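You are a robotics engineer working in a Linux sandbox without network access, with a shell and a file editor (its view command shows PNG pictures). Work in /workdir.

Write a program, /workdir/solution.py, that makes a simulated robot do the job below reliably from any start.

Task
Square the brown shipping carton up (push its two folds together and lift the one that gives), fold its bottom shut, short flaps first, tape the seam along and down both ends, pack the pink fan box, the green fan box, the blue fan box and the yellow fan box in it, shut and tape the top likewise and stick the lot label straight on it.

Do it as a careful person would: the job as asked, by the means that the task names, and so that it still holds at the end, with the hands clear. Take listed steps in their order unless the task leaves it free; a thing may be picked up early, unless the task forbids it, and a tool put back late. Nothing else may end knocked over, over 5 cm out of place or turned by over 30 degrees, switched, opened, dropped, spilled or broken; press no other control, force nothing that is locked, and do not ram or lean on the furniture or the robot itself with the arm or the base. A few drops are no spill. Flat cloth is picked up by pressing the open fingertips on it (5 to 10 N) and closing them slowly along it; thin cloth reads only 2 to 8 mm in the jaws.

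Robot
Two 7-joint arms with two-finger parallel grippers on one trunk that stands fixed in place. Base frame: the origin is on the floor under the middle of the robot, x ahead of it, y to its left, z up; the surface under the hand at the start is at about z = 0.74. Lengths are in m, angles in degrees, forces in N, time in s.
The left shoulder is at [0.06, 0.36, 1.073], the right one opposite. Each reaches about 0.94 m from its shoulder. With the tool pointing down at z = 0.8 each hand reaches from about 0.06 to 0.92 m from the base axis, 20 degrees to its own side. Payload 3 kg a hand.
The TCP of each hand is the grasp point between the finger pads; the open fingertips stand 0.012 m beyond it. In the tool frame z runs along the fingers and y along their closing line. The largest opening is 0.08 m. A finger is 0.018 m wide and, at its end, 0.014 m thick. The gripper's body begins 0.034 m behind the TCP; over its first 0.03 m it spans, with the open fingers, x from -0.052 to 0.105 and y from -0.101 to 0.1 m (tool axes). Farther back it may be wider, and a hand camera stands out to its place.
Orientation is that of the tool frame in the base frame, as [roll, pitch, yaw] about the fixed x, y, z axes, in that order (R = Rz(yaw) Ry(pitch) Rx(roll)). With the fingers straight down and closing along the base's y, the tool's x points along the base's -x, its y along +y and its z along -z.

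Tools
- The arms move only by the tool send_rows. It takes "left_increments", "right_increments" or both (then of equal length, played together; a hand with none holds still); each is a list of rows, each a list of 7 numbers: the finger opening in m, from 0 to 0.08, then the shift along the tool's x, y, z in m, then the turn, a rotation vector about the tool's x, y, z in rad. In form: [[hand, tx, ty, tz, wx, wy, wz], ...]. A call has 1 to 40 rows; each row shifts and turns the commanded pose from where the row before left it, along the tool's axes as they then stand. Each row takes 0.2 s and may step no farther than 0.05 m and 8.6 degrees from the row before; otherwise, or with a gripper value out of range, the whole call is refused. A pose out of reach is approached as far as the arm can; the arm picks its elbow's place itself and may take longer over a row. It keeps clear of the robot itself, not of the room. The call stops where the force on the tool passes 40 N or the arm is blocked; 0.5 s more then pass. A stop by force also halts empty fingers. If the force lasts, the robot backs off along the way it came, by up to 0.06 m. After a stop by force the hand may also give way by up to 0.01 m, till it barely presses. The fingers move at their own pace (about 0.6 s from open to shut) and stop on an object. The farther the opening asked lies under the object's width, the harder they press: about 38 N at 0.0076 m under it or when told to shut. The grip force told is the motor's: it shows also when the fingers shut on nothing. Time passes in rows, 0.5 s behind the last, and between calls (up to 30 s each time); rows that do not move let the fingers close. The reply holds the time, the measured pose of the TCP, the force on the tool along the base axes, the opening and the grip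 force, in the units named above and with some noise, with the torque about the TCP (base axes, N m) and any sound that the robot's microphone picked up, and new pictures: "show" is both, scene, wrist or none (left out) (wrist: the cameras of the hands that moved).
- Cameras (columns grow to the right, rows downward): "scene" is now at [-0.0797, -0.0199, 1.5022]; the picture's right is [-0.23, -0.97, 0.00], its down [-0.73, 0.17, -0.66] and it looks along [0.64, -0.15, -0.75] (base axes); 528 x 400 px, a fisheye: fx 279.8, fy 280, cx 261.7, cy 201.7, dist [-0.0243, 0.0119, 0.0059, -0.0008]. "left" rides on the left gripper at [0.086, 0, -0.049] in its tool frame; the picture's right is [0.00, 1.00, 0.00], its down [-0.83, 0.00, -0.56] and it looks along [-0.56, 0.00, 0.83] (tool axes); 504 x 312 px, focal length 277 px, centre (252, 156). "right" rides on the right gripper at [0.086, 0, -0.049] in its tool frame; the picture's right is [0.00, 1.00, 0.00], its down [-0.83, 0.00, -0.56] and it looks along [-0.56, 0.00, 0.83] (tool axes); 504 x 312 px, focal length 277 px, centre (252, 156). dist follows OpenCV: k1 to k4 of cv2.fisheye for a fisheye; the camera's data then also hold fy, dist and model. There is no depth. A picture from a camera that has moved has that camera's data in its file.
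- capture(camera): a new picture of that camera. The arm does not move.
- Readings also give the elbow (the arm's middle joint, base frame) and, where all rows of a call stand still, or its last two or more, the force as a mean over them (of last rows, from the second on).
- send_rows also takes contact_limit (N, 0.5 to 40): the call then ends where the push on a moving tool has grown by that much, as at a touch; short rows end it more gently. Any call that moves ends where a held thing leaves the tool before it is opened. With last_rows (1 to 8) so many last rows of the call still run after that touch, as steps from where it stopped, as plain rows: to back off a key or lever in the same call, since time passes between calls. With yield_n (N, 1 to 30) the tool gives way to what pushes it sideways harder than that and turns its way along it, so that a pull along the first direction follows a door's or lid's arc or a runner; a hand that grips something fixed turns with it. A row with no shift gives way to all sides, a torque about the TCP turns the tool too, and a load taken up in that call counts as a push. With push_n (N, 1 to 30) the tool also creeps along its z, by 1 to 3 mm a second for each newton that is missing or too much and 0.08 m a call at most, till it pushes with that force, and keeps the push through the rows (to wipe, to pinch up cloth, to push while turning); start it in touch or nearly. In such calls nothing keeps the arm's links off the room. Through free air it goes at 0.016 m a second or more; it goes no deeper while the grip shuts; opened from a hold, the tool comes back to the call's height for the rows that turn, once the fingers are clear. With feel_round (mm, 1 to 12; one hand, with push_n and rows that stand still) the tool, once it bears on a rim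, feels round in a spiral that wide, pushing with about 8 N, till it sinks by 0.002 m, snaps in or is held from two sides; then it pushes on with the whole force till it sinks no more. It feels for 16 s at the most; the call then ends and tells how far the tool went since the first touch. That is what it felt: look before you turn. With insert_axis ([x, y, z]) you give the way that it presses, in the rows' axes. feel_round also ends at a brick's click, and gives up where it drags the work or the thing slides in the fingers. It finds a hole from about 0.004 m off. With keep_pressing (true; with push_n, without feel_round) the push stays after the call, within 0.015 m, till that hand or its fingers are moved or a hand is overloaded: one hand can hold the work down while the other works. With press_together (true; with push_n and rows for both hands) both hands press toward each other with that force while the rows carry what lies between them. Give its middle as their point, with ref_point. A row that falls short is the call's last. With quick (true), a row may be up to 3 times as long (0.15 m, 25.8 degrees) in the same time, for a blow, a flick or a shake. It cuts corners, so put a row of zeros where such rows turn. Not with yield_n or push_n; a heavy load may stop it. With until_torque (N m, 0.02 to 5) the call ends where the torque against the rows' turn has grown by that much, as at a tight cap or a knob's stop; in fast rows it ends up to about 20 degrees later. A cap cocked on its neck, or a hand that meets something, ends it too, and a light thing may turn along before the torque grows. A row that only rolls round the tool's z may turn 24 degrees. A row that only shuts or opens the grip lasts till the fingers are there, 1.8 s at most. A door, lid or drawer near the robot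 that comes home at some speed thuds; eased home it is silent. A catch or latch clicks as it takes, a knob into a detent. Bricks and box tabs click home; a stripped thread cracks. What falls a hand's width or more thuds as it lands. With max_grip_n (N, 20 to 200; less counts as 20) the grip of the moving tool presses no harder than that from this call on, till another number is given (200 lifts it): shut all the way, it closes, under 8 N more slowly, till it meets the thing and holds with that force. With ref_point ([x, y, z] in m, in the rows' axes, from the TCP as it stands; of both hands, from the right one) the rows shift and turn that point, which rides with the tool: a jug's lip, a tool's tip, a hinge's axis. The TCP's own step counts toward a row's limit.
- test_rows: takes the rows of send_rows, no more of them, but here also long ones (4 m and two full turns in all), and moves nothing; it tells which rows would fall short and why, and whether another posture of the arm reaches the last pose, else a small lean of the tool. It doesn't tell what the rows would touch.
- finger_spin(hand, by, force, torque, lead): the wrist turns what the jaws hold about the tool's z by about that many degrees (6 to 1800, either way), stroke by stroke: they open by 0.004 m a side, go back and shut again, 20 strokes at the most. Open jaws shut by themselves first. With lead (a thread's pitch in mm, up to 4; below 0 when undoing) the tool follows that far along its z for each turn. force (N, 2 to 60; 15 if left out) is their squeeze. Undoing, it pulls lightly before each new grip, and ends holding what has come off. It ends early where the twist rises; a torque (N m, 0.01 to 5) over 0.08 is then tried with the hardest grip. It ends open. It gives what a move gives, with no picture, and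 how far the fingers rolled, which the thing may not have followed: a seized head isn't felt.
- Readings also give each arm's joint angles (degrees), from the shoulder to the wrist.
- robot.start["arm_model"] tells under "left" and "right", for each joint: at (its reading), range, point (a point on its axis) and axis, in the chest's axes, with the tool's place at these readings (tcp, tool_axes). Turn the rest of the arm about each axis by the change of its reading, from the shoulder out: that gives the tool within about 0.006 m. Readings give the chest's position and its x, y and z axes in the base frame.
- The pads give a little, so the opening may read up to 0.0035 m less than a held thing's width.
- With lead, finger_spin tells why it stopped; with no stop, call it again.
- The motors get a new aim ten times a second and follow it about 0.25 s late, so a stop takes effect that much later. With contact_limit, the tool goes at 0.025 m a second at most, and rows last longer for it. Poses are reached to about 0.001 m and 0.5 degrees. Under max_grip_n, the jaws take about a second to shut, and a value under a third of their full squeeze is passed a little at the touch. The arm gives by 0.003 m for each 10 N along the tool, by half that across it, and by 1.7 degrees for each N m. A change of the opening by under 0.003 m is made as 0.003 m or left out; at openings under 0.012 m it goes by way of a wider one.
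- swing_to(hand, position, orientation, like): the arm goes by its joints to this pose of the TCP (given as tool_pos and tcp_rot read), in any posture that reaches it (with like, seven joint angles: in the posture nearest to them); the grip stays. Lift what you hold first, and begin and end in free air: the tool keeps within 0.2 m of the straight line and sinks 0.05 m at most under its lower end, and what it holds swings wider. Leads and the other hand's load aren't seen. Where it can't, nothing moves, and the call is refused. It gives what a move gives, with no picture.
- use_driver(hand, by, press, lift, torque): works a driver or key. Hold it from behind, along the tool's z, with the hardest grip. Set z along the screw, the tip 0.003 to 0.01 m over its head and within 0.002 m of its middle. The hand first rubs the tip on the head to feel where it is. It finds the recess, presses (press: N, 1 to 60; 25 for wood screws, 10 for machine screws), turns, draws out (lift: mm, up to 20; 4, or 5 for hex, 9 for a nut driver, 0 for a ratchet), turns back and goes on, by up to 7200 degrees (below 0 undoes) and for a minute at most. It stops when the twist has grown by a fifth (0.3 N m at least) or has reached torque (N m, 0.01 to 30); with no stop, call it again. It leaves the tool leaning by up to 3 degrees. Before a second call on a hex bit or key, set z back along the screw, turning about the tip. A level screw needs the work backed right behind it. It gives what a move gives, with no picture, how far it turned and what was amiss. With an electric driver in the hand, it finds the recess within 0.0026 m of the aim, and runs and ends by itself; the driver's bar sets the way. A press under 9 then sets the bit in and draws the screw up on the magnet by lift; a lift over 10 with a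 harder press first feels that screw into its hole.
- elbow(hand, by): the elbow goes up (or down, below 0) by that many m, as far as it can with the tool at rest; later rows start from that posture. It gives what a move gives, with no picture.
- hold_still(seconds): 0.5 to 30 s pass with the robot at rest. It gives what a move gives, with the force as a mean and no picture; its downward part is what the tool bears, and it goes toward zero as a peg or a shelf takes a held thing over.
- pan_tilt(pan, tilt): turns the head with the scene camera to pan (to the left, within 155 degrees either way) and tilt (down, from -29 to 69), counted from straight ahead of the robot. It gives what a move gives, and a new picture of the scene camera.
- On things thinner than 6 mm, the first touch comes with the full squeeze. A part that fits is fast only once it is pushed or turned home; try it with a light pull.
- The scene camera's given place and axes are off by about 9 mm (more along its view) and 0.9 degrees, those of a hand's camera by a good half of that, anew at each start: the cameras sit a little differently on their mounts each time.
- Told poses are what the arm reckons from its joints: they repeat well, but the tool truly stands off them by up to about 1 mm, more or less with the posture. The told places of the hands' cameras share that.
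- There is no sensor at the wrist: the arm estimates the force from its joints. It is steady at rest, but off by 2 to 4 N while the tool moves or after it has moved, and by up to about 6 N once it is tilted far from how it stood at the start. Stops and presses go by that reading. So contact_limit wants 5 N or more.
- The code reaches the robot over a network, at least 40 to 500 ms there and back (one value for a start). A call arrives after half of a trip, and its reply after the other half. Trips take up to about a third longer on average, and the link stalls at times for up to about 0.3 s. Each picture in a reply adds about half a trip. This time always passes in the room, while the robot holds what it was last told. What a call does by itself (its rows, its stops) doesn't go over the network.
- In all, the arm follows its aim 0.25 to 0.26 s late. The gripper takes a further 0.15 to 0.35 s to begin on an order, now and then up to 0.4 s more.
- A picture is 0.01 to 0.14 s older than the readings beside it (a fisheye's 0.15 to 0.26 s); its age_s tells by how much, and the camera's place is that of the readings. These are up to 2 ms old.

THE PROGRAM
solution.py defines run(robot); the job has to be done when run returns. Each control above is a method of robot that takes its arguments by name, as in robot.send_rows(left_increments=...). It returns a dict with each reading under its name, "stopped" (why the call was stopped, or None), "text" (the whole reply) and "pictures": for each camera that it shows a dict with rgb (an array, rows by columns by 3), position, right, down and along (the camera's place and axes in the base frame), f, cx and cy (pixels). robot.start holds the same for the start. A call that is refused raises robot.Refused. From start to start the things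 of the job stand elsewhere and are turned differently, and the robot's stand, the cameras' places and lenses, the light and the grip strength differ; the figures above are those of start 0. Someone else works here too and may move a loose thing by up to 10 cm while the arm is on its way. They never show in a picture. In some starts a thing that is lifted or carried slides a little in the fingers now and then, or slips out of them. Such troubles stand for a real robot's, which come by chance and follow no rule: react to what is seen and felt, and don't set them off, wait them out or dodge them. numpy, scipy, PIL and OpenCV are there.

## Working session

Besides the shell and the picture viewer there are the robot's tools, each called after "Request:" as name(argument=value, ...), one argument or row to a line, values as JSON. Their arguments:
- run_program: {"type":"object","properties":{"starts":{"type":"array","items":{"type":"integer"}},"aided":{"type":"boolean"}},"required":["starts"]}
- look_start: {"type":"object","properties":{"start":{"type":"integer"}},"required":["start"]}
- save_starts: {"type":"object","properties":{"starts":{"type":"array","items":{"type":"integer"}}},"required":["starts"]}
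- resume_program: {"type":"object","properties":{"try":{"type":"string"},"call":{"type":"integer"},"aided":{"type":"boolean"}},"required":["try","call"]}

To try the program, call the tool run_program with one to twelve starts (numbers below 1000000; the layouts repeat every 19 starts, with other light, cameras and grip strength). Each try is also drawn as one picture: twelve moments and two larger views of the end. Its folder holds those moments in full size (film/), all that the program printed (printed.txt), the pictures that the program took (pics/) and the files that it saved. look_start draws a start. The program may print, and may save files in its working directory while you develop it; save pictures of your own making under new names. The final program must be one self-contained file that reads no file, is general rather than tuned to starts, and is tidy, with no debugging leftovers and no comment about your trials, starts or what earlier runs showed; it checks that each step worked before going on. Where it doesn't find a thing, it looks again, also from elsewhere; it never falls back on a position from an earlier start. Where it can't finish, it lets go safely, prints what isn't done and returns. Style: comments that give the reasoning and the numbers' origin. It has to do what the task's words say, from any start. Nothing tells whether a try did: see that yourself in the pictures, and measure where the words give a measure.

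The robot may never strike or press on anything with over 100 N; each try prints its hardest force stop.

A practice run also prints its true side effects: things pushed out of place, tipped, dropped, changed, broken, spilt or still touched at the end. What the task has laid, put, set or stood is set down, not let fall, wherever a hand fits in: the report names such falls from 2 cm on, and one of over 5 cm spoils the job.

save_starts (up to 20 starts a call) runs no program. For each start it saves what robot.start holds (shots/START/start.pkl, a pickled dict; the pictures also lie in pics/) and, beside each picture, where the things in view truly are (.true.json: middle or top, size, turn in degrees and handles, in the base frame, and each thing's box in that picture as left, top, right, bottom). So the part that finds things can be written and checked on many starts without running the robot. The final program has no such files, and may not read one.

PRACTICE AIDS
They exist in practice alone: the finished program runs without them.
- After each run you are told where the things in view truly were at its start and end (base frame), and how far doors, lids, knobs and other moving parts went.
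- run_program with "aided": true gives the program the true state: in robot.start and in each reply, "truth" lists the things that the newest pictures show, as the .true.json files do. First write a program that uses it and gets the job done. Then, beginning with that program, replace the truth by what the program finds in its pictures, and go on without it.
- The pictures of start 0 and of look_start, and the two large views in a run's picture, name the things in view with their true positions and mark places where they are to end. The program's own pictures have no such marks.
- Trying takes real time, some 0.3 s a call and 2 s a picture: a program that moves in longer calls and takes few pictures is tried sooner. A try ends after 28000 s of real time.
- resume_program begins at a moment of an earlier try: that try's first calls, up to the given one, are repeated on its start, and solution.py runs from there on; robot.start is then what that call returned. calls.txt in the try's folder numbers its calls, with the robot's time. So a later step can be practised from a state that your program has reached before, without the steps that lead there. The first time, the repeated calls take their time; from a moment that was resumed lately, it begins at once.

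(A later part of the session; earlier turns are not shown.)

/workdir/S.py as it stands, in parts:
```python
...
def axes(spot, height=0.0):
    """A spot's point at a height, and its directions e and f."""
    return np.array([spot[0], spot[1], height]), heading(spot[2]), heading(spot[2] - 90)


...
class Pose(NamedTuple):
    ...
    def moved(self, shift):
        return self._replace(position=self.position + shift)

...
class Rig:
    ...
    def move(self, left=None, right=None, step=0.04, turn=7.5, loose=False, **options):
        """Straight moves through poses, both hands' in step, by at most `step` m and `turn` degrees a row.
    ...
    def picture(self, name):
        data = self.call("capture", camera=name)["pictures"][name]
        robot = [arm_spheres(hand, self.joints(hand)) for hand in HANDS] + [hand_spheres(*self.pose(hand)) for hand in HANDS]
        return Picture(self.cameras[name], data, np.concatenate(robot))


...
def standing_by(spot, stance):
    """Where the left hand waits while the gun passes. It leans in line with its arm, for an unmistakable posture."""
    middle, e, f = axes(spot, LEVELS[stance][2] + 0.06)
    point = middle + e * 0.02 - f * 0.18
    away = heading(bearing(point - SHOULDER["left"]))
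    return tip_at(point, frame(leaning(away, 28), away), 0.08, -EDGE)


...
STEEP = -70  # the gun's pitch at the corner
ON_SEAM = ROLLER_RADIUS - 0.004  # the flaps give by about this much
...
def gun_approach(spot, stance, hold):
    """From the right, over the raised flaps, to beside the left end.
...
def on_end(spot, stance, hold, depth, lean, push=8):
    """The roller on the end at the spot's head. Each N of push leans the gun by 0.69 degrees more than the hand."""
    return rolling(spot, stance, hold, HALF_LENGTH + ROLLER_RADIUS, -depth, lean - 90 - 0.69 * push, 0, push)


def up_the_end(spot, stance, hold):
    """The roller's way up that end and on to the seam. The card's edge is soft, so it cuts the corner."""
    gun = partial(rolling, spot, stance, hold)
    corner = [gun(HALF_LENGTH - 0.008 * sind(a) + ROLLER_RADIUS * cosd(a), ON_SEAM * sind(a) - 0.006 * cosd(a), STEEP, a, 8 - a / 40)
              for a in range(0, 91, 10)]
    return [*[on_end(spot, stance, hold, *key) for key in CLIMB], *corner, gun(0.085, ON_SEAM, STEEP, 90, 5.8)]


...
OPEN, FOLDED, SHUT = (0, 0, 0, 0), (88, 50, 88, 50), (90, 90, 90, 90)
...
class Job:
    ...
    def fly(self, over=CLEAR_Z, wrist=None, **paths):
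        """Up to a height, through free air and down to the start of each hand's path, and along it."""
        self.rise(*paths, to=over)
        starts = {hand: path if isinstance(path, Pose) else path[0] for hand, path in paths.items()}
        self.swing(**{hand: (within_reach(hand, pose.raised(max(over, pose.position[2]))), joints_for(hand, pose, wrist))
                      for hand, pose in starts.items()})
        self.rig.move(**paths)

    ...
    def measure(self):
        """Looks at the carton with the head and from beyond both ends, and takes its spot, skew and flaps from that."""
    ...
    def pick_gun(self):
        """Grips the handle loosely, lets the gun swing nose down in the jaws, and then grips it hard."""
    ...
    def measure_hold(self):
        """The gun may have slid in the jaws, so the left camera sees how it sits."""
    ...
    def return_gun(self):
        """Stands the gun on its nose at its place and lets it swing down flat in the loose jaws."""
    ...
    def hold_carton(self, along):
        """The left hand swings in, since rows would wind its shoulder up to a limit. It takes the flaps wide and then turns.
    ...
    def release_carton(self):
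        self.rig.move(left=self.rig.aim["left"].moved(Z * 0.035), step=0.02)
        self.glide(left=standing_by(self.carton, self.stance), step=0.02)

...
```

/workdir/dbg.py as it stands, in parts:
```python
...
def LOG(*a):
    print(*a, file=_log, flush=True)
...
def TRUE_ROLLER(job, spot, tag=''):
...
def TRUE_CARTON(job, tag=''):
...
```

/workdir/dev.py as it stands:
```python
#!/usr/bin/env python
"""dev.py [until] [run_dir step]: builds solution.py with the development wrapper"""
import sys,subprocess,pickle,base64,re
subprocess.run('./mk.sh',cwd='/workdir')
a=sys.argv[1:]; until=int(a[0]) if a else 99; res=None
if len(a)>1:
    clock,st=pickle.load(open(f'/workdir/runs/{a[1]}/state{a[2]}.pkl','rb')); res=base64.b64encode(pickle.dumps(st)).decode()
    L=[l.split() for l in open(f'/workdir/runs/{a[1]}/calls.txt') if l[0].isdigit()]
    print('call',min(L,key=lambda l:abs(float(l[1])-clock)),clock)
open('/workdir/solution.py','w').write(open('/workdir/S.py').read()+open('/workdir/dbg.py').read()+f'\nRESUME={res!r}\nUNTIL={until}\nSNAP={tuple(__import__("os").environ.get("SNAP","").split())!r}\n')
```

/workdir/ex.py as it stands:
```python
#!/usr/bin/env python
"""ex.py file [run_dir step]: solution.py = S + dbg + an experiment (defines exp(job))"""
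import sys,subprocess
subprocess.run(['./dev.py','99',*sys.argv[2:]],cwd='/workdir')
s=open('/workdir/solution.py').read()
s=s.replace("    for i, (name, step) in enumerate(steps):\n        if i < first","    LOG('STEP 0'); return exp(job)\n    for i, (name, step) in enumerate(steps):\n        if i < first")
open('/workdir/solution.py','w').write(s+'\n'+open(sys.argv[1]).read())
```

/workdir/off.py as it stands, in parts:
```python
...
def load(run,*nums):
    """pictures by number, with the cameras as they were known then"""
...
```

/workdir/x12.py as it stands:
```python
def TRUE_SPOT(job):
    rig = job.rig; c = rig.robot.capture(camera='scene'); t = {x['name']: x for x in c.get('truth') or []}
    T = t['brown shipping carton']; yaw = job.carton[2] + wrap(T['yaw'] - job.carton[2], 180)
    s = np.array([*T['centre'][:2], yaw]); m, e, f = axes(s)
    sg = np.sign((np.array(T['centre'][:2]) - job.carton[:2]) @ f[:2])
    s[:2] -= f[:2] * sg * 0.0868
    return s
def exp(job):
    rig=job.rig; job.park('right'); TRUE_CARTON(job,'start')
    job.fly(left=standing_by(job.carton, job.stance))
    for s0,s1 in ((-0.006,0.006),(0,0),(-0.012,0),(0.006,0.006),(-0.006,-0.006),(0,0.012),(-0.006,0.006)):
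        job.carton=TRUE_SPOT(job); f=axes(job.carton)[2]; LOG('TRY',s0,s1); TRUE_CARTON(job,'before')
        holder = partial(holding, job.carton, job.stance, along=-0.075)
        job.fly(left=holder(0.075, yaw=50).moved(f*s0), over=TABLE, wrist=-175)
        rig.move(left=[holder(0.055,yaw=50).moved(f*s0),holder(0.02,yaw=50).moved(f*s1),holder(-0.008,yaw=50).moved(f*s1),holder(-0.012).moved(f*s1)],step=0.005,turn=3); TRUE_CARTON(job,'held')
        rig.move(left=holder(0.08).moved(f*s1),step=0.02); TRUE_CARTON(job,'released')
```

```bash
cd /workdir; grep "TRY\|CARTON" runs/093*/log.txt | cut -c1-200
```

```text
     CARTON start along -0.0021 across -0.0002 z 0.876 yaw -0.4 tilt 90 bbf=47.7 fbf=46.3 ftf=0.8
TRY -0.006 0.006
     CARTON before along -0.0000 across -0.0000 z 0.876 yaw 0.0 tilt 90 bbf=47.7 fbf=46.3 ftf=0.8
     CARTON held along 0.0075 across 0.0250 z 0.876 yaw -6.0 tilt 90 bbf=90.3 btf=9.0 fbf=90.3 ftf=2.2
     CARTON released along 0.0079 across 0.0205 z 0.876 yaw -5.0 tilt 90 bbf=50.9 fbf=50.2 ftf=1.3
TRY 0 0
     CARTON before along -0.0000 across 0.0000 z 0.876 yaw 0.0 tilt 90 bbf=50.9 fbf=50.2 ftf=1.3
     CARTON held along -0.0008 across -0.0063 z 0.876 yaw 0.0 tilt 90 bbf=90.4 btf=-2.2 fbf=90.4 ftf=5.4
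     CARTON released along -0.0004 across -0.0009 z 0.876 yaw 1.0 tilt 90 bbf=52.1 fbf=51.7 ftf=1.6
TRY -0.012 0
     CARTON before along -0.0000 across -0.0000 z 0.876 yaw 0.0 tilt 90 bbf=52.1 fbf=51.7 ftf=1.6
     CARTON held along -0.0009 across 0.0170 z 0.876 yaw 1.0 tilt 91 bbf=90.4 btf=13.9 fbf=90.4 ftf=0.2
     CARTON released along -0.0008 across -0.0018 z 0.876 yaw 3.0 tilt 90 bbf=52.7 btf=1.4 fbf=52.5
TRY 0.006 0.006
     CARTON before along 0.0000 across 0.0000 z 0.876 yaw 0.0 tilt 90 bbf=52.7 btf=1.4 fbf=52.5
     CARTON held along -0.0002 across -0.0139 z 0.876 yaw 0.0 tilt 90 bbf=90.4 btf=-1.5 fbf=90.3 ftf=9.4
     CARTON released along 0.0020 across -0.0084 z 0.876 yaw -1.0 tilt 90 bbf=53.0 btf=0.9 fbf=52.9
TRY -0.006 -0.006
     CARTON before along -0.0000 across 0.0000 z 0.876 yaw 0.0 tilt 90 bbf=53.0 btf=0.9 fbf=52.9
     CARTON held along -0.0003 across -0.0032 z 0.876 yaw 0.0 tilt 90 bbf=90.4 btf=-1.0 fbf=90.4 ftf=3.5
     CARTON released along -0.0009 across 0.0004 z 0.876 yaw 0.0 tilt 90 bbf=53.2 fbf=53.1 ftf=1.4
TRY 0 0.012
     CARTON before along -0.0000 across 0.0000 z 0.876 yaw 0.0 tilt 90 bbf=53.2 fbf=53.1 ftf=1.4
     CARTON held along 0.0011 across -0.0026 z 0.876 yaw 0.0 tilt 90 bbf=90.4 btf=-0.9 fbf=90.4 ftf=3.5
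     CARTON released along -0.0000 across 0.0000 z 0.876 yaw 0.0 tilt 90 bbf=53.3 btf=1.1 fbf=53.3
TRY -0.006 0.006
     CARTON before along -0.0000 across 0.0000 z 0.876 yaw 0.0 tilt 90 bbf=53.3 btf=1.1 fbf=53.3
     CARTON held along 0.0005 across -0.0013 z 0.876 yaw 0.0 tilt 90 bbf=90.4 btf=-0.0 fbf=90.4 ftf=2.7
     CARTON released along 0.0004 across 0.0009 z 0.876 yaw 1.0 tilt 90 bbf=53.4 btf=1.3 fbf=53.4
```

```bash
cd /workdir; python - <<'E'
s=open('x12.py').read().split('def exp')[0]
open('dbg.py','a').write('\n'+s)
E
cat > x13.py <<'E'
def exp(job):
    rig=job.rig; job.pick_gun()
    rig.move(right=rig.aim["right"].moved(Z * 0.06), step=0.015)
    job.measure_hold(); job.fly(left=standing_by(job.carton, job.stance))
    rig.move(right=gun_approach(job.carton,job.stance,job.hold), step=0.03)
    TRUE_CARTON(job,'before')
    job.hold_carton(-0.075); TRUE_CARTON(job,'held')
    for n in ('scene','left','right'): rig.picture(n)
    spot=TRUE_SPOT(job); LOG('SPOT',job.carton,spot)
    f=axes(spot)[2]; held=(spot,job.stance,job.hold); gun=partial(rolling,*held)
    for off in (0.035,0.03,0.025,0.02,0.016,0.012,0.008,0.004,0):
        rig.move(right=gun(0.15,-0.05,-83).moved(f*off),step=0.008); LOG('TRY',off)
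        rig.move(right=on_end(*held,0.047,14,10).moved(f*off),step=0.004)
        ok='rip' in rig.readings['heard']
        TRUE_ROLLER(job,spot)
        if ok: break
        rig.move(right=gun(0.15,-0.05,-83).moved(f*off),step=0.008)
    rig.move(right=[p.moved(f*off) for p in up_the_end(*held)], step=0.004); TRUE_ROLLER(job,spot)
    for n in ('scene','left','right'): rig.picture(n)
    job.release_carton(); TRUE_CARTON(job,'released')
    for n in ('scene','left','right'): rig.picture(n)
    for along,pitch in np.linspace((0.085, STEEP), (-0.114, -55), 6)[1:]: rig.move(right=gun(along, ON_SEAM, pitch, 90, 5.8).moved(f*off), step=0.008); TRUE_ROLLER(job,spot,along)
    rig.move(right=gun(-0.17, 0.08, -55), step=0.008); job.flaps=SHUT
    job.measure_hold(); job.return_gun(); job.measure()
E
./ex.py x13.py 071_start3 5
```

```text
call ['167', '414.9', 's', 'send_rows'] 414.9
```

Request:
resume_program(
  try="071_start3",
  call=167,
  aided=true,
)

```text
start 3: the program ran to its end; ended at 591 s after 94 calls; force stops 0; side effects: none; picture: runs/094_start3/film.png
truly, at the start (base frame, m): pink fan box middle [0.436, 0.089, 0.759], turned 3.0 degrees; brown shipping carton inside top [0.468, -0.108, 0.828], turned -93.0 degrees; green fan box middle [0.597, 0.103, 0.759], turned -99.0 degrees; blue fan box middle [0.509, 0.209, 0.759], turned 102.0 degrees; yellow fan box middle [0.648, 0.31, 0.759], turned 150.0 degrees; lot label middle [0.684, 0.078, 0.815], turned -84.0 degrees; brown shipping carton back wall middle [0.504, -0.28, 0.752], turned to 178.0 degrees (shut 90.0, open 0.0); brown shipping carton back top flap middle [0.598, -0.284, 0.752], turned to 0.0 degrees (shut 90.0, open 0.0); brown shipping carton front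 top flap middle [0.606, -0.115, 0.742], turned to 0.0 degrees (shut 90.0, open 0.0); brown shipping carton left top flap middle [0.604, -0.079, 0.749], turned to 0.0 degrees (shut 90.0, open 0.0); brown shipping carton left wall middle [0.514, -0.075, 0.749], turned to 2.0 degrees (shut 90.0, open 0.0); brown shipping carton back bottom flap middle [0.41, -0.275, 0.752], turned to 0.0 degrees (shut 90.0, open 0.0); brown shipping carton front bottom flap middle [0.418, -0.106, 0.742], turned to 0.0 degrees (shut 90.0, open 0.0); brown shipping carton left bottom flap middle [0.424, -0.071, 0.749], turned to 0.0 degrees (shut 90.0, open 0.0); label feeder middle [0.71, 0.081, 0.777], turned -84.0 degrees; leaflet middle [0.892, -0.296, 0.873], turned -87.0 degrees
truly, at the end (base frame, m): brown shipping carton middle [0.383, -0.181, 0.876], turned -101.0 degrees; pink fan box middle [0.391, 0.17, 0.759], turned 90.0 degrees; brown shipping carton inside top [0.468, -0.197, 0.921], turned -101.0 degrees; green fan box middle [0.615, 0.2, 0.759], turned -97.0 degrees; blue fan box middle [0.509, 0.209, 0.759], turned 102.0 degrees; yellow fan box middle [0.648, 0.31, 0.759], turned 150.0 degrees; lot label middle [0.684, 0.078, 0.815], turned -84.0 degrees; brown shipping carton left bottom flap middle [0.483, -0.12, 0.92], turned to 94.0 degrees (shut 90.0, open 0.0); brown shipping carton right bottom flap middle [0.453, -0.274, 0.921], turned to 93.6 degrees (shut 90.0, open 0.0); brown shipping carton left wall middle [0.491, -0.077, 0.876], turned to 90.2 degrees (shut 90.0, open 0.0); brown shipping carton right wall middle [0.445, -0.317, 0.876], turned to 90.2 degrees (shut 90.0, open 0.0); brown shipping carton back bottom flap middle [0.511, -0.205, 0.927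], turned to 90.5 degrees (shut 90.0, open 0.0); brown shipping carton front bottom flap middle [0.425, -0.189, 0.927], turned to 90.4 degrees (shut 90.0, open 0.0); brown shipping carton back wall middle [0.554, -0.213, 0.876], turned to 89.8 degrees (shut 90.0, open 0.0); brown shipping carton left top flap middle [0.491, -0.077, 0.787], turned to -0.0 degrees (shut 90.0, open 0.0); brown shipping carton right top flap middle [0.445, -0.317, 0.787], turned to 0.0 degrees (shut 90.0, open 0.0)
truly, parts that move: brown shipping carton back wall turns from 90 (shut) to 0 (open) degrees: 178 at the start, 45.3 to 178 on the way, 89.8 at the end; brown shipping carton back top flap turns from 90 (shut) to 0 (open) degrees: 0 at the start, 0 to 1.4 on the way, 1.2 at the end; brown shipping carton front top flap turns from 90 (shut) to 0 (open) degrees: 0 at the start, 0 to 7.7 on the way, 2.1 at the end; brown shipping carton left top flap turns from 90 (shut) to 0 (open) degrees: 0 at the start, 0 to 0 on the way, -0 at the end; brown shipping carton left wall turns from 90 (shut) to 0 (open) degrees: 2 at the start, 2 to 134.7 on the way, 90.2 at the end; brown shipping carton back bottom flap turns from 90 (shut) to 0 (open) degrees: 0 at the start, 0 to 90.5 on the way, 90.5 at the end; brown shipping carton front bottom flap turns from 90 (shut) to 0 (open) degrees: 0 at the start, 0 to 90.5 on the way, 90.4 at the end; brown shipping carton left bottom flap turns from 90 (shut) to 0 (open) degrees: 0 at the start, 0 to 154.1 on the way, 94 at the end
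```

```bash
cd /workdir; sed -n '/CARTON before/,$p' runs/094*/log.txt | cut -c1-190 | head -70; ls runs/094*/*.pkl
```

```text
     CARTON before along 0.0005 across 0.0003 z 0.876 yaw -0.1 tilt 90 bbf=46.9 fbf=47.4 ftf=0.5
  473.4 swing hold_carton>fly:1390 L [ 0.456 -0.271  1.019] F[1 2 1] o0.080 J[  72   26  -14  108    1    8 -172]   
  474.5 send_ hold_carton>fly:1392 L [ 0.457 -0.271  1.019] F[2 3 1] o0.080 J[  73   26  -16  108    1    7 -170]   
  479.4 send_ exp>hold_carton:1877 L [ 0.456 -0.273  0.944] F[ 2  2 21] o0.080 J[  86   37  -29  108    7    0 -161]   
     CARTON held along 0.0004 across -0.0109 z 0.876 yaw -0.1 tilt 90 bbf=90.5 fbf=90.5 ftf=7.7
SPOT [ 0.4708 -0.1979 79.0597] [ 0.4602 -0.1956 79.    ]
  483.6 send_ run>exp:2214 R [ 0.524 -0.057  1.156] F[ 0  0 -6] o0.022 J[-18  -2  47 108  12  74  36]   
TRY 0.035
  486.8 send_ run>exp:2215 R [ 0.516 -0.1    1.16 ] F[ 1  3 -5] o0.023 J[-19 -10  42 114  19  74  27]   
     ROLLER  along 0.1349 h -0.0413 across 0.0319 lean 13.3 side -0 [0.375, -0.179, 0.876] -101.0 90
  489.2 send_ run>exp:2219 R [ 0.524 -0.056  1.156] F[-2  0 -6] o0.022 J[-17  -2  46 108  11  74  37]   
  490.3 send_ run>exp:2214 R [ 0.52  -0.055  1.156] F[-1 -1 -6] o0.022 J[-17  -3  46 109  12  74  36]   
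TRY 0.03
  493.6 send_ run>exp:2215 R [ 0.511 -0.099  1.159] F[ 1  5 -5] o0.023 J[-21 -11  44 115  20  74  26]   
     ROLLER  along 0.1359 h -0.0433 across 0.0266 lean 13.3 side -0 [0.375, -0.179, 0.876] -101.0 90
  496.0 send_ run>exp:2219 R [ 0.519 -0.054  1.157] F[ 2 -1 -6] o0.022 J[-20  -3  49 109  12  74  36]   
  497.0 send_ run>exp:2214 R [ 0.515 -0.054  1.156] F[ 1  0 -5] o0.022 J[-20  -4  49 109  13  74  36]   
TRY 0.025
  500.2 send_ run>exp:2215 R [ 0.506 -0.097  1.16 ] F[ 1  4 -6] o0.023 J[-20 -12  43 116  20  74  27]   
     ROLLER  along 0.1341 h -0.0441 across 0.0193 lean 12.6 side -1 [0.375, -0.179, 0.876] -101.0 90
  502.7 send_ run>exp:2219 R [ 0.514 -0.053  1.156] F[ 1 -2 -5] o0.022 J[-18  -4  48 109  13  74  36]   
  503.7 send_ run>exp:2214 R [ 0.51  -0.053  1.157] F[ 2 -2 -5] o0.022 J[-18  -5  48 110  14  74  36]   
TRY 0.02
  506.9 send_ run>exp:2215 R [ 0.501 -0.096  1.16 ] F[ 3  4 -6] o0.023 J[-19 -13  42 116  21  74  27]   
     ROLLER  along 0.1365 h -0.0453 across 0.0137 lean 13.2 side -1 [0.375, -0.179, 0.876] -101.0 90
  509.4 send_ run>exp:2219 R [ 0.51  -0.051  1.157] F[ 1  0 -5] o0.022 J[-18  -5  47 110  13  74  36]   
  510.4 send_ run>exp:2214 R [ 0.506 -0.051  1.156] F[ 1  1 -4] o0.022 J[-17  -6  47 110  14  74  36]   
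TRY 0.016
  513.6 send_ run>exp:2215 R [ 0.497 -0.094  1.16 ] F[ 2  5 -6] o0.023 J[-21 -14  44 117  22  74  26] rip  
     ROLLER  along 0.1347 h -0.0470 across 0.0099 lean 12.4 side -1 [0.375, -0.179, 0.876] -101.0 90
  522.9 send_ run>exp:2220 R [ 0.485 -0.158  1.202] F[ 0  3 -4] o0.022 J[-19 -23  30 122  35  79  11] rip, rip, rip  
  524.6 send_ run>exp:2220 R [ 0.482 -0.179  1.206] F[-1  0  5] o0.023 J[-19 -25  28 123  34  81  10]   
     ROLLER  along 0.1070 h 0.0114 across 0.0099 lean 24.7 side -1 [0.375, -0.179, 0.876] -101.0 90
  527.6 send_ exp>release_carton:1880 L [ 0.456 -0.27   0.964] F[1 3 1] o0.080 J[  87   35  -31  108    6    4 -160]   
  530.6 send_ release_carton>glide:1377 L [ 0.299 -0.146  1.003] F[1 2 0] o0.080 J[  88   -1  -23  142   -2   10 -178]   
     CARTON released along 0.0002 across -0.0067 z 0.876 yaw -0.1 tilt 90 bbf=90.5 fbf=90.5 ftf=5.0
  534.6 send_ run>exp:2224 R [ 0.471 -0.232  1.201] F[-2  0  1] o0.023 J[-21 -28  22 127  36  83   2] rip  
     ROLLER 0.045200000000000004 along 0.0652 h 0.0112 across 0.0106 lean 27.5 side -1 [0.38, -0.18, 0.876] -101.0 90
  537.3 send_ run>exp:2224 R [ 0.461 -0.285  1.195] F[-1  0  3] o0.022 J[-23 -29  16 130  36  85  -5] rip  
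     ROLLER 0.005400000000000002 along 0.0252 h 0.0105 across 0.0110 lean 30.5 side -1 [0.381, -0.181, 0.876] -101.0 90
  539.9 send_ run>exp:2224 R [ 0.451 -0.339  1.189] F[-2 -1  2] o0.022 J[-24 -29  10 131  35  88 -12] rip  
     ROLLER -0.0344 along -0.0150 h 0.0114 across 0.0102 lean 33.9 side -1 [0.381, -0.181, 0.876] -101.0 90
  542.5 send_ run>exp:2224 R [ 0.441 -0.391  1.182] F[-1  0  2] o0.022 J[-28 -27   5 131  34  91 -18] rip  
     ROLLER -0.0742 along -0.0552 h 0.0115 across 0.0110 lean 36.9 side -1 [0.381, -0.181, 0.876] -101.0 90
  545.2 send_ run>exp:2224 R [ 0.432 -0.444  1.174] F[-1 -2  1] o0.022 J[-30 -23   0 130  32  93 -25] rip  
     ROLLER -0.114 along -0.0977 h 0.0106 across 0.0104 lean 39.4 side -1 [0.381, -0.181, 0.876] -101.0 90
  548.8 send_ run>exp:2225 R [ 0.406 -0.489  1.251] F[ 0 -2 -5] o0.022 J[-31 -23  -5 117  28 106 -24] rip  
  550.8 send_ exp>measure_hold:1836 R [ 0.3  -0.57  1.21] F[-1 -3 -6] o0.022 J[-38 -26 -14 124  18 109 -39] snap  
  552.2 send_ rise>glide:1377 L [ 0.299 -0.146  1.099] F[1 1 0] o0.080 J[  85  -11  -21  136   -9   26 -174]   
  555.7 swing measure_hold>fly:1390 L [ 0.507 -0.012  1.145] F[1 2 0] o0.080 J[ 62   2 -25 107   9  69 -66]   
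  556.7 send_ measure_hold>fly:1392 L [ 0.506 -0.012  1.147] F[ 1  1 -1] o0.080 J[ 62   1 -25 107   8  68 -66]   
  559.5 send_ exp>measure_hold:1839 L [ 0.396 -0.167  1.347] F[3 2 0] o0.080 J[ 66   9 -16  72  19  88 -53] R [ 0.358 -0.385  1.277] F[-2  0 -7] o0.022 J[-29 -36   1 124  31 112 -24]   
  562.7 send_ exp>measure_hold:1841 L [ 0.506 -0.012  1.146] F[ 1  2 -1] o0.080 J[ 58   1 -20 107   8  68 -66] R [ 0.3   -0.571  1.21 ] F[ 0 -1 -8] o0.022 J[-37 -26 -15 124  17 109 -39]   
FIT gun ['p014_l'] [83.8866 -0.1375  0.004 ] m0.58 n71 | true [0.356, -0.291, 1.176] 89.0 89 TRUEHOLD 84.5 -0.1366 0.0036
  566.7 send_ exp>return_gun:1852 R [ 0.663 -0.511  1.06 ] F[ 0 -2 -3] o0.022 J[-18   9   2 112  14  51 -53]   
  569.3 send_ exp>return_gun:1854 R [ 0.663 -0.511  1.026] F[ 1 -2 -5] o0.022 J[-18  11   2 114  14  46 -54]   
  571.3 send_ exp>return_gun:1855 R [ 0.663 -0.511  1.026] F[ 1 -2 -6] o0.022 J[-18  11   2 114  14  46 -54]  G19 
  578.7 send_ exp>return_gun:1856 R [ 0.469 -0.618  0.775] F[-4 -1  4] o0.022 J[-30  25  -2 139   5  17 -65]   
  582.0 send_ exp>return_gun:1857 R [ 0.469 -0.618  0.776] F[ 1 -1 -2] o0.050 J[-29  24  -3 139   4  17 -64]  G0 
  584.7 send_ rise>glide:1377 R [ 0.468 -0.621  1.098] F[ 2  0 -2] o0.050 J[-28 -12  -5 128  -1  64 -62]   
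  586.0 swing measure>fly:1390 L [ 0.507 -0.013  1.145] F[0 1 0] o0.080 J[ 58   2 -20 107   8  68 -66]   
  587.8 swing measure>fly:1390 R [ 0.435 -0.384  1.146] F[ 0 -1 -2] o0.050 J[ -8 -34   1 140   9  73 -89]   
  589.2 send_ measure>fly:1392 L [ 0.507 -0.012  1.146] F[1 1 0] o0.080 J[ 58   1 -20 107   8  68 -66] R [ 0.435 -0.384  1.145] F[ 0 -1 -2] o0.080 J[ -8 -34   1 140   9  73 -89]   
FIT card ['p015_s', 'p016_l', 'p017_r'] [ 0.4684 -0.1973 79.0632 -0.3986 90.     88.2637 90.     95.0582] m0.84 n639 | true [0.383, -0.181, 0.876] -101.0 90 bbf=90.5 btf=1.2 bw=89.8 fbf=90.4
runs/094_start3/p000_right.pkl
runs/094_start3/p001_scene.pkl
runs/094_start3/p002_right.pkl
runs/094_start3/p003_scene.pkl
runs/094_start3/p004_left.pkl
runs/094_start3/p005_scene.pkl
runs/094_start3/p006_left.pkl
runs/094_start3/p007_right.pkl
runs/094_start3/p008_scene.pkl
runs/094_start3/p009_left.pkl
runs/094_start3/p010_right.pkl
runs/094_start3/p011_scene.pkl
runs/094_start3/p012_left.pkl
runs/094_start3/p013_right.pkl
runs/094_start3/p014_left.pkl
runs/094_start3/p015_scene.pkl
runs/094_start3/p016_left.pkl
runs/094_start3/p017_right.pkl
```

```bash
cd /workdir; cat off.py; sed -n 110,194p src/g_job.py; cat src/b_vision.py | sed -n 60,220p
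```

```text
from S import *
import pickle,glob,json
np.set_printoptions(precision=4, suppress=True, linewidth=200)
def start_pics(s):
    st=pickle.load(open(f'/workdir/shots/{s}/start.pkl','rb'))
    sp=np.concatenate([arm_spheres(h,st[h+'_joint angles']) for h in HANDS]+[hand_spheres(np.array(st[h+'_tool_pos']),down(0),0.08) for h in HANDS])
    return {n:Picture(Camera(n),d,sp) for n,d in st['pictures'].items()}
def run_pics(d,cams=None,sel='*'):
    cams=cams or {n:Camera(n) for n in('scene','left','right')}; out=[]
    for f in sorted(glob.glob(f'{d}/p{sel}_*.pkl')):
        k=pickle.load(open(f,'rb')); sp=np.concatenate([arm_spheres(h,k['joints'][h]) for h in HANDS]+[hand_spheres(*k['pose'][h]) for h in HANDS])
        p=Picture(cams[k['name']],k['data'],sp); p.k=k; p.tag=f.split('/')[-1][:-4]; t=k['truth'] or []
        p.truth={x['name']:x for x in (t['things'] if isinstance(t,dict) else t)}; out.append(p)
    return out,cams
def draw(p,things,sc=2,extra=(),crop=None,edges=True):
    im=cv2.resize(p.data['rgb'][:,:,::-1],None,fx=sc,fy=sc,interpolation=cv2.INTER_CUBIC)
    cl=cv2.resize(p.clear,None,fx=sc,fy=sc,interpolation=cv2.INTER_NEAREST); im[cl==0]=im[cl==0]*0.6
    T=lambda uv:np.int32(((uv+0.5)*sc-0.5)*8)
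    for t in things:
        for q in t.quads():
            r=(q[:,None]+(np.roll(q,-1,0)-q)[:,None]*np.arange(4)[:,None]/4).reshape(-1,3); cv2.polylines(im,[T(p.project(r))],True,(255,255,0),1,cv2.LINE_AA,3)
        if edges and t.colour!='dark':
            n,E=outline(t,p,0.006)
            if E:
                for uv in E[4]: cv2.circle(im,tuple(int(v) for v in T(uv)),8,(0,0,255),-1,cv2.LINE_AA,3)
    for P in extra: cv2.polylines(im,[T(p.project(P))],False,(0,255,0),1,cv2.LINE_AA,3)
    if crop: im=im[int(crop[1]*sc):int(crop[3]*sc),int(crop[0]*sc):int(crop[2]*sc)]
    cv2.putText(im,getattr(p,'tag',''),(3,14),0,0.5,(0,255,255),1)
    return im
def mont(ims,cols,out='/workdir/v/a.png'):
    H=max(i.shape[0] for i in ims);W=max(i.shape[1] for i in ims); rows=-(-len(ims)//cols); M=np.zeros((rows*H,cols*W,3),np.uint8)
    for k,i in enumerate(ims): M[k//cols*H:k//cols*H+i.shape[0],k%cols*W:k%cols*W+i.shape[1]]=i
    cv2.imwrite(out,M)
def load(run,*nums):
    """pictures by number, with the cameras as they were known then"""
    out=[]
    for n in nums:
        f=glob.glob(f'/workdir/runs/{run}/p{n:03d}_*.pkl')[0]; k=pickle.load(open(f,'rb'))
        c=Camera(k['name']); c.cast,c.error=k['cams'][k['name']]
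        sp=np.concatenate([arm_spheres(h,k['joints'][h]) for h in HANDS]+[hand_spheres(*k['pose'][h]) for h in HANDS])
        p=Picture(c,k['data'],sp); p.k=k; p.tag=f.split('/')[-1][:-4]; t=k['truth'] or []
        p.truth={x['name']:x for x in (t['things'] if isinstance(t,dict) else t)}; out.append(p)
    return out
    def outlooks(self):
        """Pictures of the table from one place after another, for as long as they are asked for."""
        self.park(*HANDS)
        yield self.rig.picture("scene")
        for hand, (target, yaws) in VIEWS.items():
            for yaw in yaws:
                self.fly(**{hand: gaze(np.array(target), yaw, 0.48)})
                yield self.rig.picture(hand)
            self.park(hand)

    def locate(self, what, finder, pictures=()):
        """Searches the whole table for a thing, in the given pictures and then in new ones."""
        for picture in itertools.chain(pictures, self.outlooks()):
            with contextlib.suppress(Trouble):
                thing = finder(picture, self.table)
                fit([thing], [picture])
                if found(thing):
                    self.park(*HANDS)
                    return thing
        raise Trouble(f"{what} was not found")

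    def locate_box(self, colour, pictures=()):
        return self.locate(f"the {colour} fan box", partial(find_box, colour), pictures)

    def refit(self, thing, *cameras, steps=(0.02, 0.02, 10), variants=((),)):
        """Fits a thing to new pictures. Someone may have moved it by 0.1 m, so the search starts all round."""
        self.pictures = [self.rig.picture(name) for name in cameras]
        shifts = (0, -0.04, 0.04, -0.08, 0.08)
        guesses = [(*shifted(thing.spot, along, left), *more) for along in shifts for left in shifts for more in variants]
        search(thing, self.pictures, guesses, steps)
        fit([thing], self.pictures)
        return found(thing)

    def survey(self):
        """Finds everything, and learns how the cameras sit on their mounts from seeing it all from many sides."""
        self.rig.call("pan_tilt", pan=-12, tilt=48)
        pictures = list(self.outlooks())
        self.table = find_table(pictures[0])
        carton = self.locate("the flat carton", find_flat_carton, pictures)
        gun, label = self.locate("the tape gun", find_gun, pictures), self.locate("the label", find_label, pictures)
        boxes = [self.locate_box(colour, pictures) for colour in BOX_COLOURS]
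        if crease_side(carton.spot, pictures[:1]) < 0:
            carton.values[2] += 180
        fit([carton, gun, label, *boxes], pictures, (0.03, 0.02, 0.008, 0.004), list(self.rig.cameras.values()))
        self.table = find_table(pictures[0])
        leaflet = find_leaflet(pictures[0], self.table)
        fit([leaflet], pictures[:1])
        self.carton, self.gun, self.label, self.leaflet = carton.spot, gun.spot, label.spot, leaflet.spot
        self.carton[2] = 85 + wrap(self.carton[2] - 85)
        self.boxes, self.gun_home = {box.colour: box.spot for box in boxes}, self.gun

    def carton_shape(self):
        if self.stance is None:
            return lying("card", FLAT_CARTON, self.carton)
        return made_up(self.stance, self.carton, self.flaps, self.skew)

    def measure(self):
        """Looks at the carton with the head and from beyond both ends, and takes its spot, skew and flaps from that."""
        flat = self.stance is None
        for turn in (0, -30, 30):
            carton = self.carton_shape()
            seen_as = (*self.carton[:2], (85 if flat else self.carton[2]) + turn)
            views = {hand: within_reach(hand, watching(side, seen_as, 0.8 if flat else 0.87)) for hand, side in SIDE.items()}
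            self.fly(left=views["left"].opened(0 if self.label_on == "hand" else 0.08), right=views["right"])
            steps = (0.02, 0.02, 10) if flat else (0.02, 0.02, 10, 0 if self.stance.shut else 8, 20, 20, 20, 20)
            skews = [(skew,) for skew in (0, 25, 50, 70, 85)] if self.stance == TUBE else [()]  # it may have sunk back
            if self.refit(carton, "scene", *HANDS, steps=steps, variants=skews):
                break
        else:
            if not flat:
                raise Trouble("the carton does not stand as it should")
            carton = self.locate("the flat carton", find_flat_carton)
        self.carton = aligned(carton.spot, self.carton)
        if not flat:
            self.skew, self.flaps = carton.values[3], np.minimum(carton.values[4:], 90)

    def confirm(self):
        """A last look before the hands touch the carton."""
        carton = self.carton_shape()
        carton.spread[3:] = 1
        if not (self.refit(carton, "scene") or self.refit(carton, "scene", *HANDS)) or apart(carton.spot, self.carton) > 0.02:
            raise Trouble("the carton is not where it was")

    # ------------------------------------------------------------ making room

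        position, R = self.pose()
        circle = np.array([heading(a) for a in range(0, 360, 30)])
        for *centre, radius in spheres:
            sight = centre - position
            if np.linalg.norm(sight) > 2 * radius and unit(sight) @ R[:, 2] > 0.3:
                rim = centre + (1.25 * radius + 0.003) * circle @ frame(unit(sight), Z + 0.3 * X).T
                cv2.fillConvexPoly(self.clear, np.int32(self.project(rim)), 0)

    def mask(self, colour):
        if colour in COLOURS:
            hue, tolerance, saturation = COLOURS[colour]
            turned = self.chroma * np.exp(-1j * math.radians(hue))
            return (abs(np.angle(turned, deg=True)) < tolerance) & (turned.real > saturation * self.bright + 2)
        low, high = {"dark": (0, 0.55), "table": (0.6, 1.4), "white": (1.5, 99)}[colour]
        level = self.bright / self.grey_level
        return (level > low) & (level < high) & (abs(self.chroma) < 0.2 * self.bright + 12 * (colour == "dark"))

    def signal(self, colour):
        """How much of a colour a pixel holds. It is linear in the pixel, so a blurred edge lies at half height."""
        if colour == "white":
            return self.bright
        hue, tolerance, _ = COLOURS[colour]
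        turned = self.chroma * np.exp(-1j * math.radians(hue))
        off_hue = np.maximum(abs(turned.imag) - sind(tolerance) * turned.real, 0)
        return np.maximum(turned.real - 4 * off_hue, 0)

    def silhouette(self, quads):
        rims = quads[:, :, None] + (np.roll(quads, -1, 1) - quads)[:, :, None] * np.arange(3)[:, None] / 3
        image = np.zeros(self.clear.shape, np.uint8)
        for rim in np.int32(np.round(self.project(rims.reshape(len(quads), -1, 3)) * 8)):
            cv2.fillPoly(image, [rim], 1, shift=3)
        return image

    def sample(self, image, points):
        return pixels(image, self.project(points))


def pixels(image, uv):
    flat = np.float32(uv).reshape(-1, uv.shape[-2], 2)
    return cv2.remap(np.float32(image), flat, None, cv2.INTER_LINEAR).reshape(uv.shape[:-1])


# ---------------------------------------------------------------- fitting shapes to pictures

class Thing:
    """A shape of known size: `shape(values)` gives its quads. The first three values are mostly its spot."""

    def __init__(self, colour, shape, values=(0, 0, 0), spread=(0.05, 0.05, 20)):
        self.colour, self.shape = colour, shape
        self.values, self.spread = np.array(values, float), np.array(spread, float)
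        self.match, self.evidence = 0.0, 0

    @property
    def spot(self):
        return self.values[:3].copy()

    def quads(self):
        return self.shape(self.values)


def outline(thing, picture, reach):
    """Looks for the thing's edge across its modelled outline, up to `reach` (m) to either side.

    Gives the number of outline points in view, and for those where an edge was found: their place in the model
    (corner, next corner, share of the way), the outward direction and the edge's pixel.
    """
    corners = thing.quads()
    first = np.arange(corners.size // 3)
    second = np.roll(first.reshape(-1, 4), -1, 1).ravel()
    silhouette, corners = picture.silhouette(corners), corners.reshape(-1, 3)
    _, once = np.unique(np.round(corners[first] + corners[second], 5), axis=0, return_index=True)
    counts = np.ceil(np.linalg.norm(corners[first] - corners[second], axis=1)[once] / 0.008).astype(int)
    first, second = np.repeat(first[once], counts), np.repeat(second[once], counts)
    share = np.concatenate([(np.arange(n) + 0.5) / n for n in counts if n])[:, None]
    points = corners[first] * (1 - share) + corners[second] * share
    uv = picture.project(points)
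    along = picture.project(points + 0.01 * (corners[second] - corners[first])) - uv
    normal = along[:, ::-1] * [1, -1] / (np.linalg.norm(along, axis=1, keepdims=True) + 1e-9)
    sides = pixels(silhouette, uv[:, None] + normal[:, None] * [[-1.8], [1.8]])
    normal *= np.sign(sides[:, :1] - sides[:, 1:])
    in_view = pixels(picture.clear, uv[:, None] + normal[:, None] * [[-4], [4]]).min(1) > 0.99
    keep = np.flatnonzero((abs(sides[:, 0] - sides[:, 1]) > 0.9) & in_view)
    if not len(keep):
        return 0, None
    span = max(2.0, reach * picture.data["f"] / np.linalg.norm(points[keep].mean(0) - picture.data["position"]))
    steps = np.arange(-math.ceil(span) - 3, math.ceil(span) + 3.1, 0.5)
    line = uv[keep, None] + normal[keep, None] * steps[:, None]
    profile = pixels(picture.signal(thing.colour), line)
    inside, outside = profile[:, :-12], profile[:, 12:]
    is_edge = ((pixels(picture.mask(thing.colour), line)[:, 2:-10] > 0.5) & (pixels(picture.clear, line)[:, 12:] > 0.99)
               & (outside < (0.75 if thing.colour == "white" else 0.4) * inside))
    strength = (profile[:, 4:-8] - profile[:, 8:-4]) * is_edge * (1 - 0.5 * (steps[6:-6] / steps[-1]) ** 2)
    best = strength.argmax(1)
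    found = (strength.max(1) > 3) & (best > 0) & (best < strength.shape[1] - 1)
    # The edge is the centroid of the fall within 2.5 pixels of its steepest place.
    window = best[:, None] + np.arange(1, 12)
    fall = np.maximum(-np.diff(np.take_along_axis(profile, window, 1)), 0) ** 2 + 1e-9
    offset = ((steps[window[:, :-1]] + 0.25) * fall).sum(1) / fall.sum(1)
    seen, keep = len(keep), keep[found]
    edge = uv[keep] + normal[keep] * offset[found, None]
    return seen, (first[keep], second[keep], share[keep], normal[keep], edge)


def fit(things, pictures, reaches=(0.02, 0.008, 0.004), cameras=()):
    """Moves the things, and the given cameras on their mounts, till the outlines lie on the pictures' edges.

    Afterwards a thing's `match` is the share of its outline in view that lies on an edge.
    """
    parts = [thing.values for thing in things] + [camera.error for camera in cameras]
    spread = np.concatenate([owner.spread for owner in (*things, *cameras)])
    expected = np.concatenate([thing.values for thing in things] + [np.zeros(6) for _ in cameras])

    def misses(thing, views):
        corners, result = thing.quads().reshape(-1, 3), [np.zeros(0)]
        for picture, (_, edges) in zip(pictures, views):
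            if edges:
                first, second, share, normal, edge = edges
                uv = picture.project(corners[first] * (1 - share) + corners[second] * share)
                result.append(((uv - edge) * normal).sum(1))
        return np.concatenate(result)

    def residuals(scaled, scale):
        values = expected + scaled * spread
        for part, new in zip(parts, np.split(values, np.cumsum([len(part) for part in parts])[:-1])):
            part[:] = new
        miss = np.concatenate([misses(thing, views) for thing, views in zip(things, outlines)])
        return np.concatenate([np.sign(miss) * np.sqrt(np.log1p((miss / scale) ** 2)) * scale, scaled])

    for reach in reaches:
        outlines = [[outline(thing, picture, reach) for picture in pictures] for thing in things]
        scale = max(0.7, 150 * reach)  # pixels beyond which an edge is taken for a stray one
        start = (np.concatenate(parts) - expected) / spread
        residuals(least_squares(residuals, start, args=(scale,), max_nfev=12, ftol=1e-4).x, scale)
    for thing, views in zip(things, outlines):
        # An edge counts within 1.7 pixels, or within 0.0015 m from close up.
        sharpness = max(picture.data["f"] / np.linalg.norm(thing.quads().mean((0, 1)) - picture.data["position"]) for picture in pictures)
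        thing.evidence = int((abs(misses(thing, views)) < max(1.7, 0.0015 * sharpness)).sum())
        thing.match = thing.evidence / max(1, sum(seen for seen, _ in views))


def search(thing, pictures, guesses, steps=(0.02, 0.02, 10), mask=None, within=1):
    """From the best of some guesses, climbs to the values whose silhouettes cover most of the thing's colour."""
    gains = [np.where(picture.mask(thing.colour) if mask is None else mask, 1, -0.6).astype(np.float32) * (picture.clear * within)
             for picture in pictures]

    def score(values):
        quads = thing.shape(values)
        return sum(cv2.sumElems(cv2.copyTo(gain, picture.silhouette(quads)))[0] for picture, gain in zip(pictures, gains))

    def completed(guess):
        return np.concatenate([guess, thing.values[len(guess):]])

    best = max((completed(guess) for guess in guesses), key=score)
    moves = np.array([step * move for step, move in zip(steps, np.eye(len(best))) if step])
    for size in (1, 0.5, 0.25):
        for _ in range(12):
            better = max([best, *(best + moves * size), *(best - moves * size)], key=score)
            if better is best:
                break
            best = better
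    thing.values[:] = best
```

```bash
cd /workdir; python - <<'E'
import pickle,cv2,numpy as np
ims=[]
for t in ('p005_scene','p006_left','p007_right','p011_scene','p012_left','p013_right'):
    d=pickle.load(open(f'runs/094_start3/{t}.pkl','rb')); ims.append(cv2.resize(d['data']['rgb'][:,:,::-1],(528,400)))
cv2.imwrite('v/a.png',np.vstack([np.hstack(ims[:3]),np.hstack(ims[3:])]))
E
```

```text
(no output)
```

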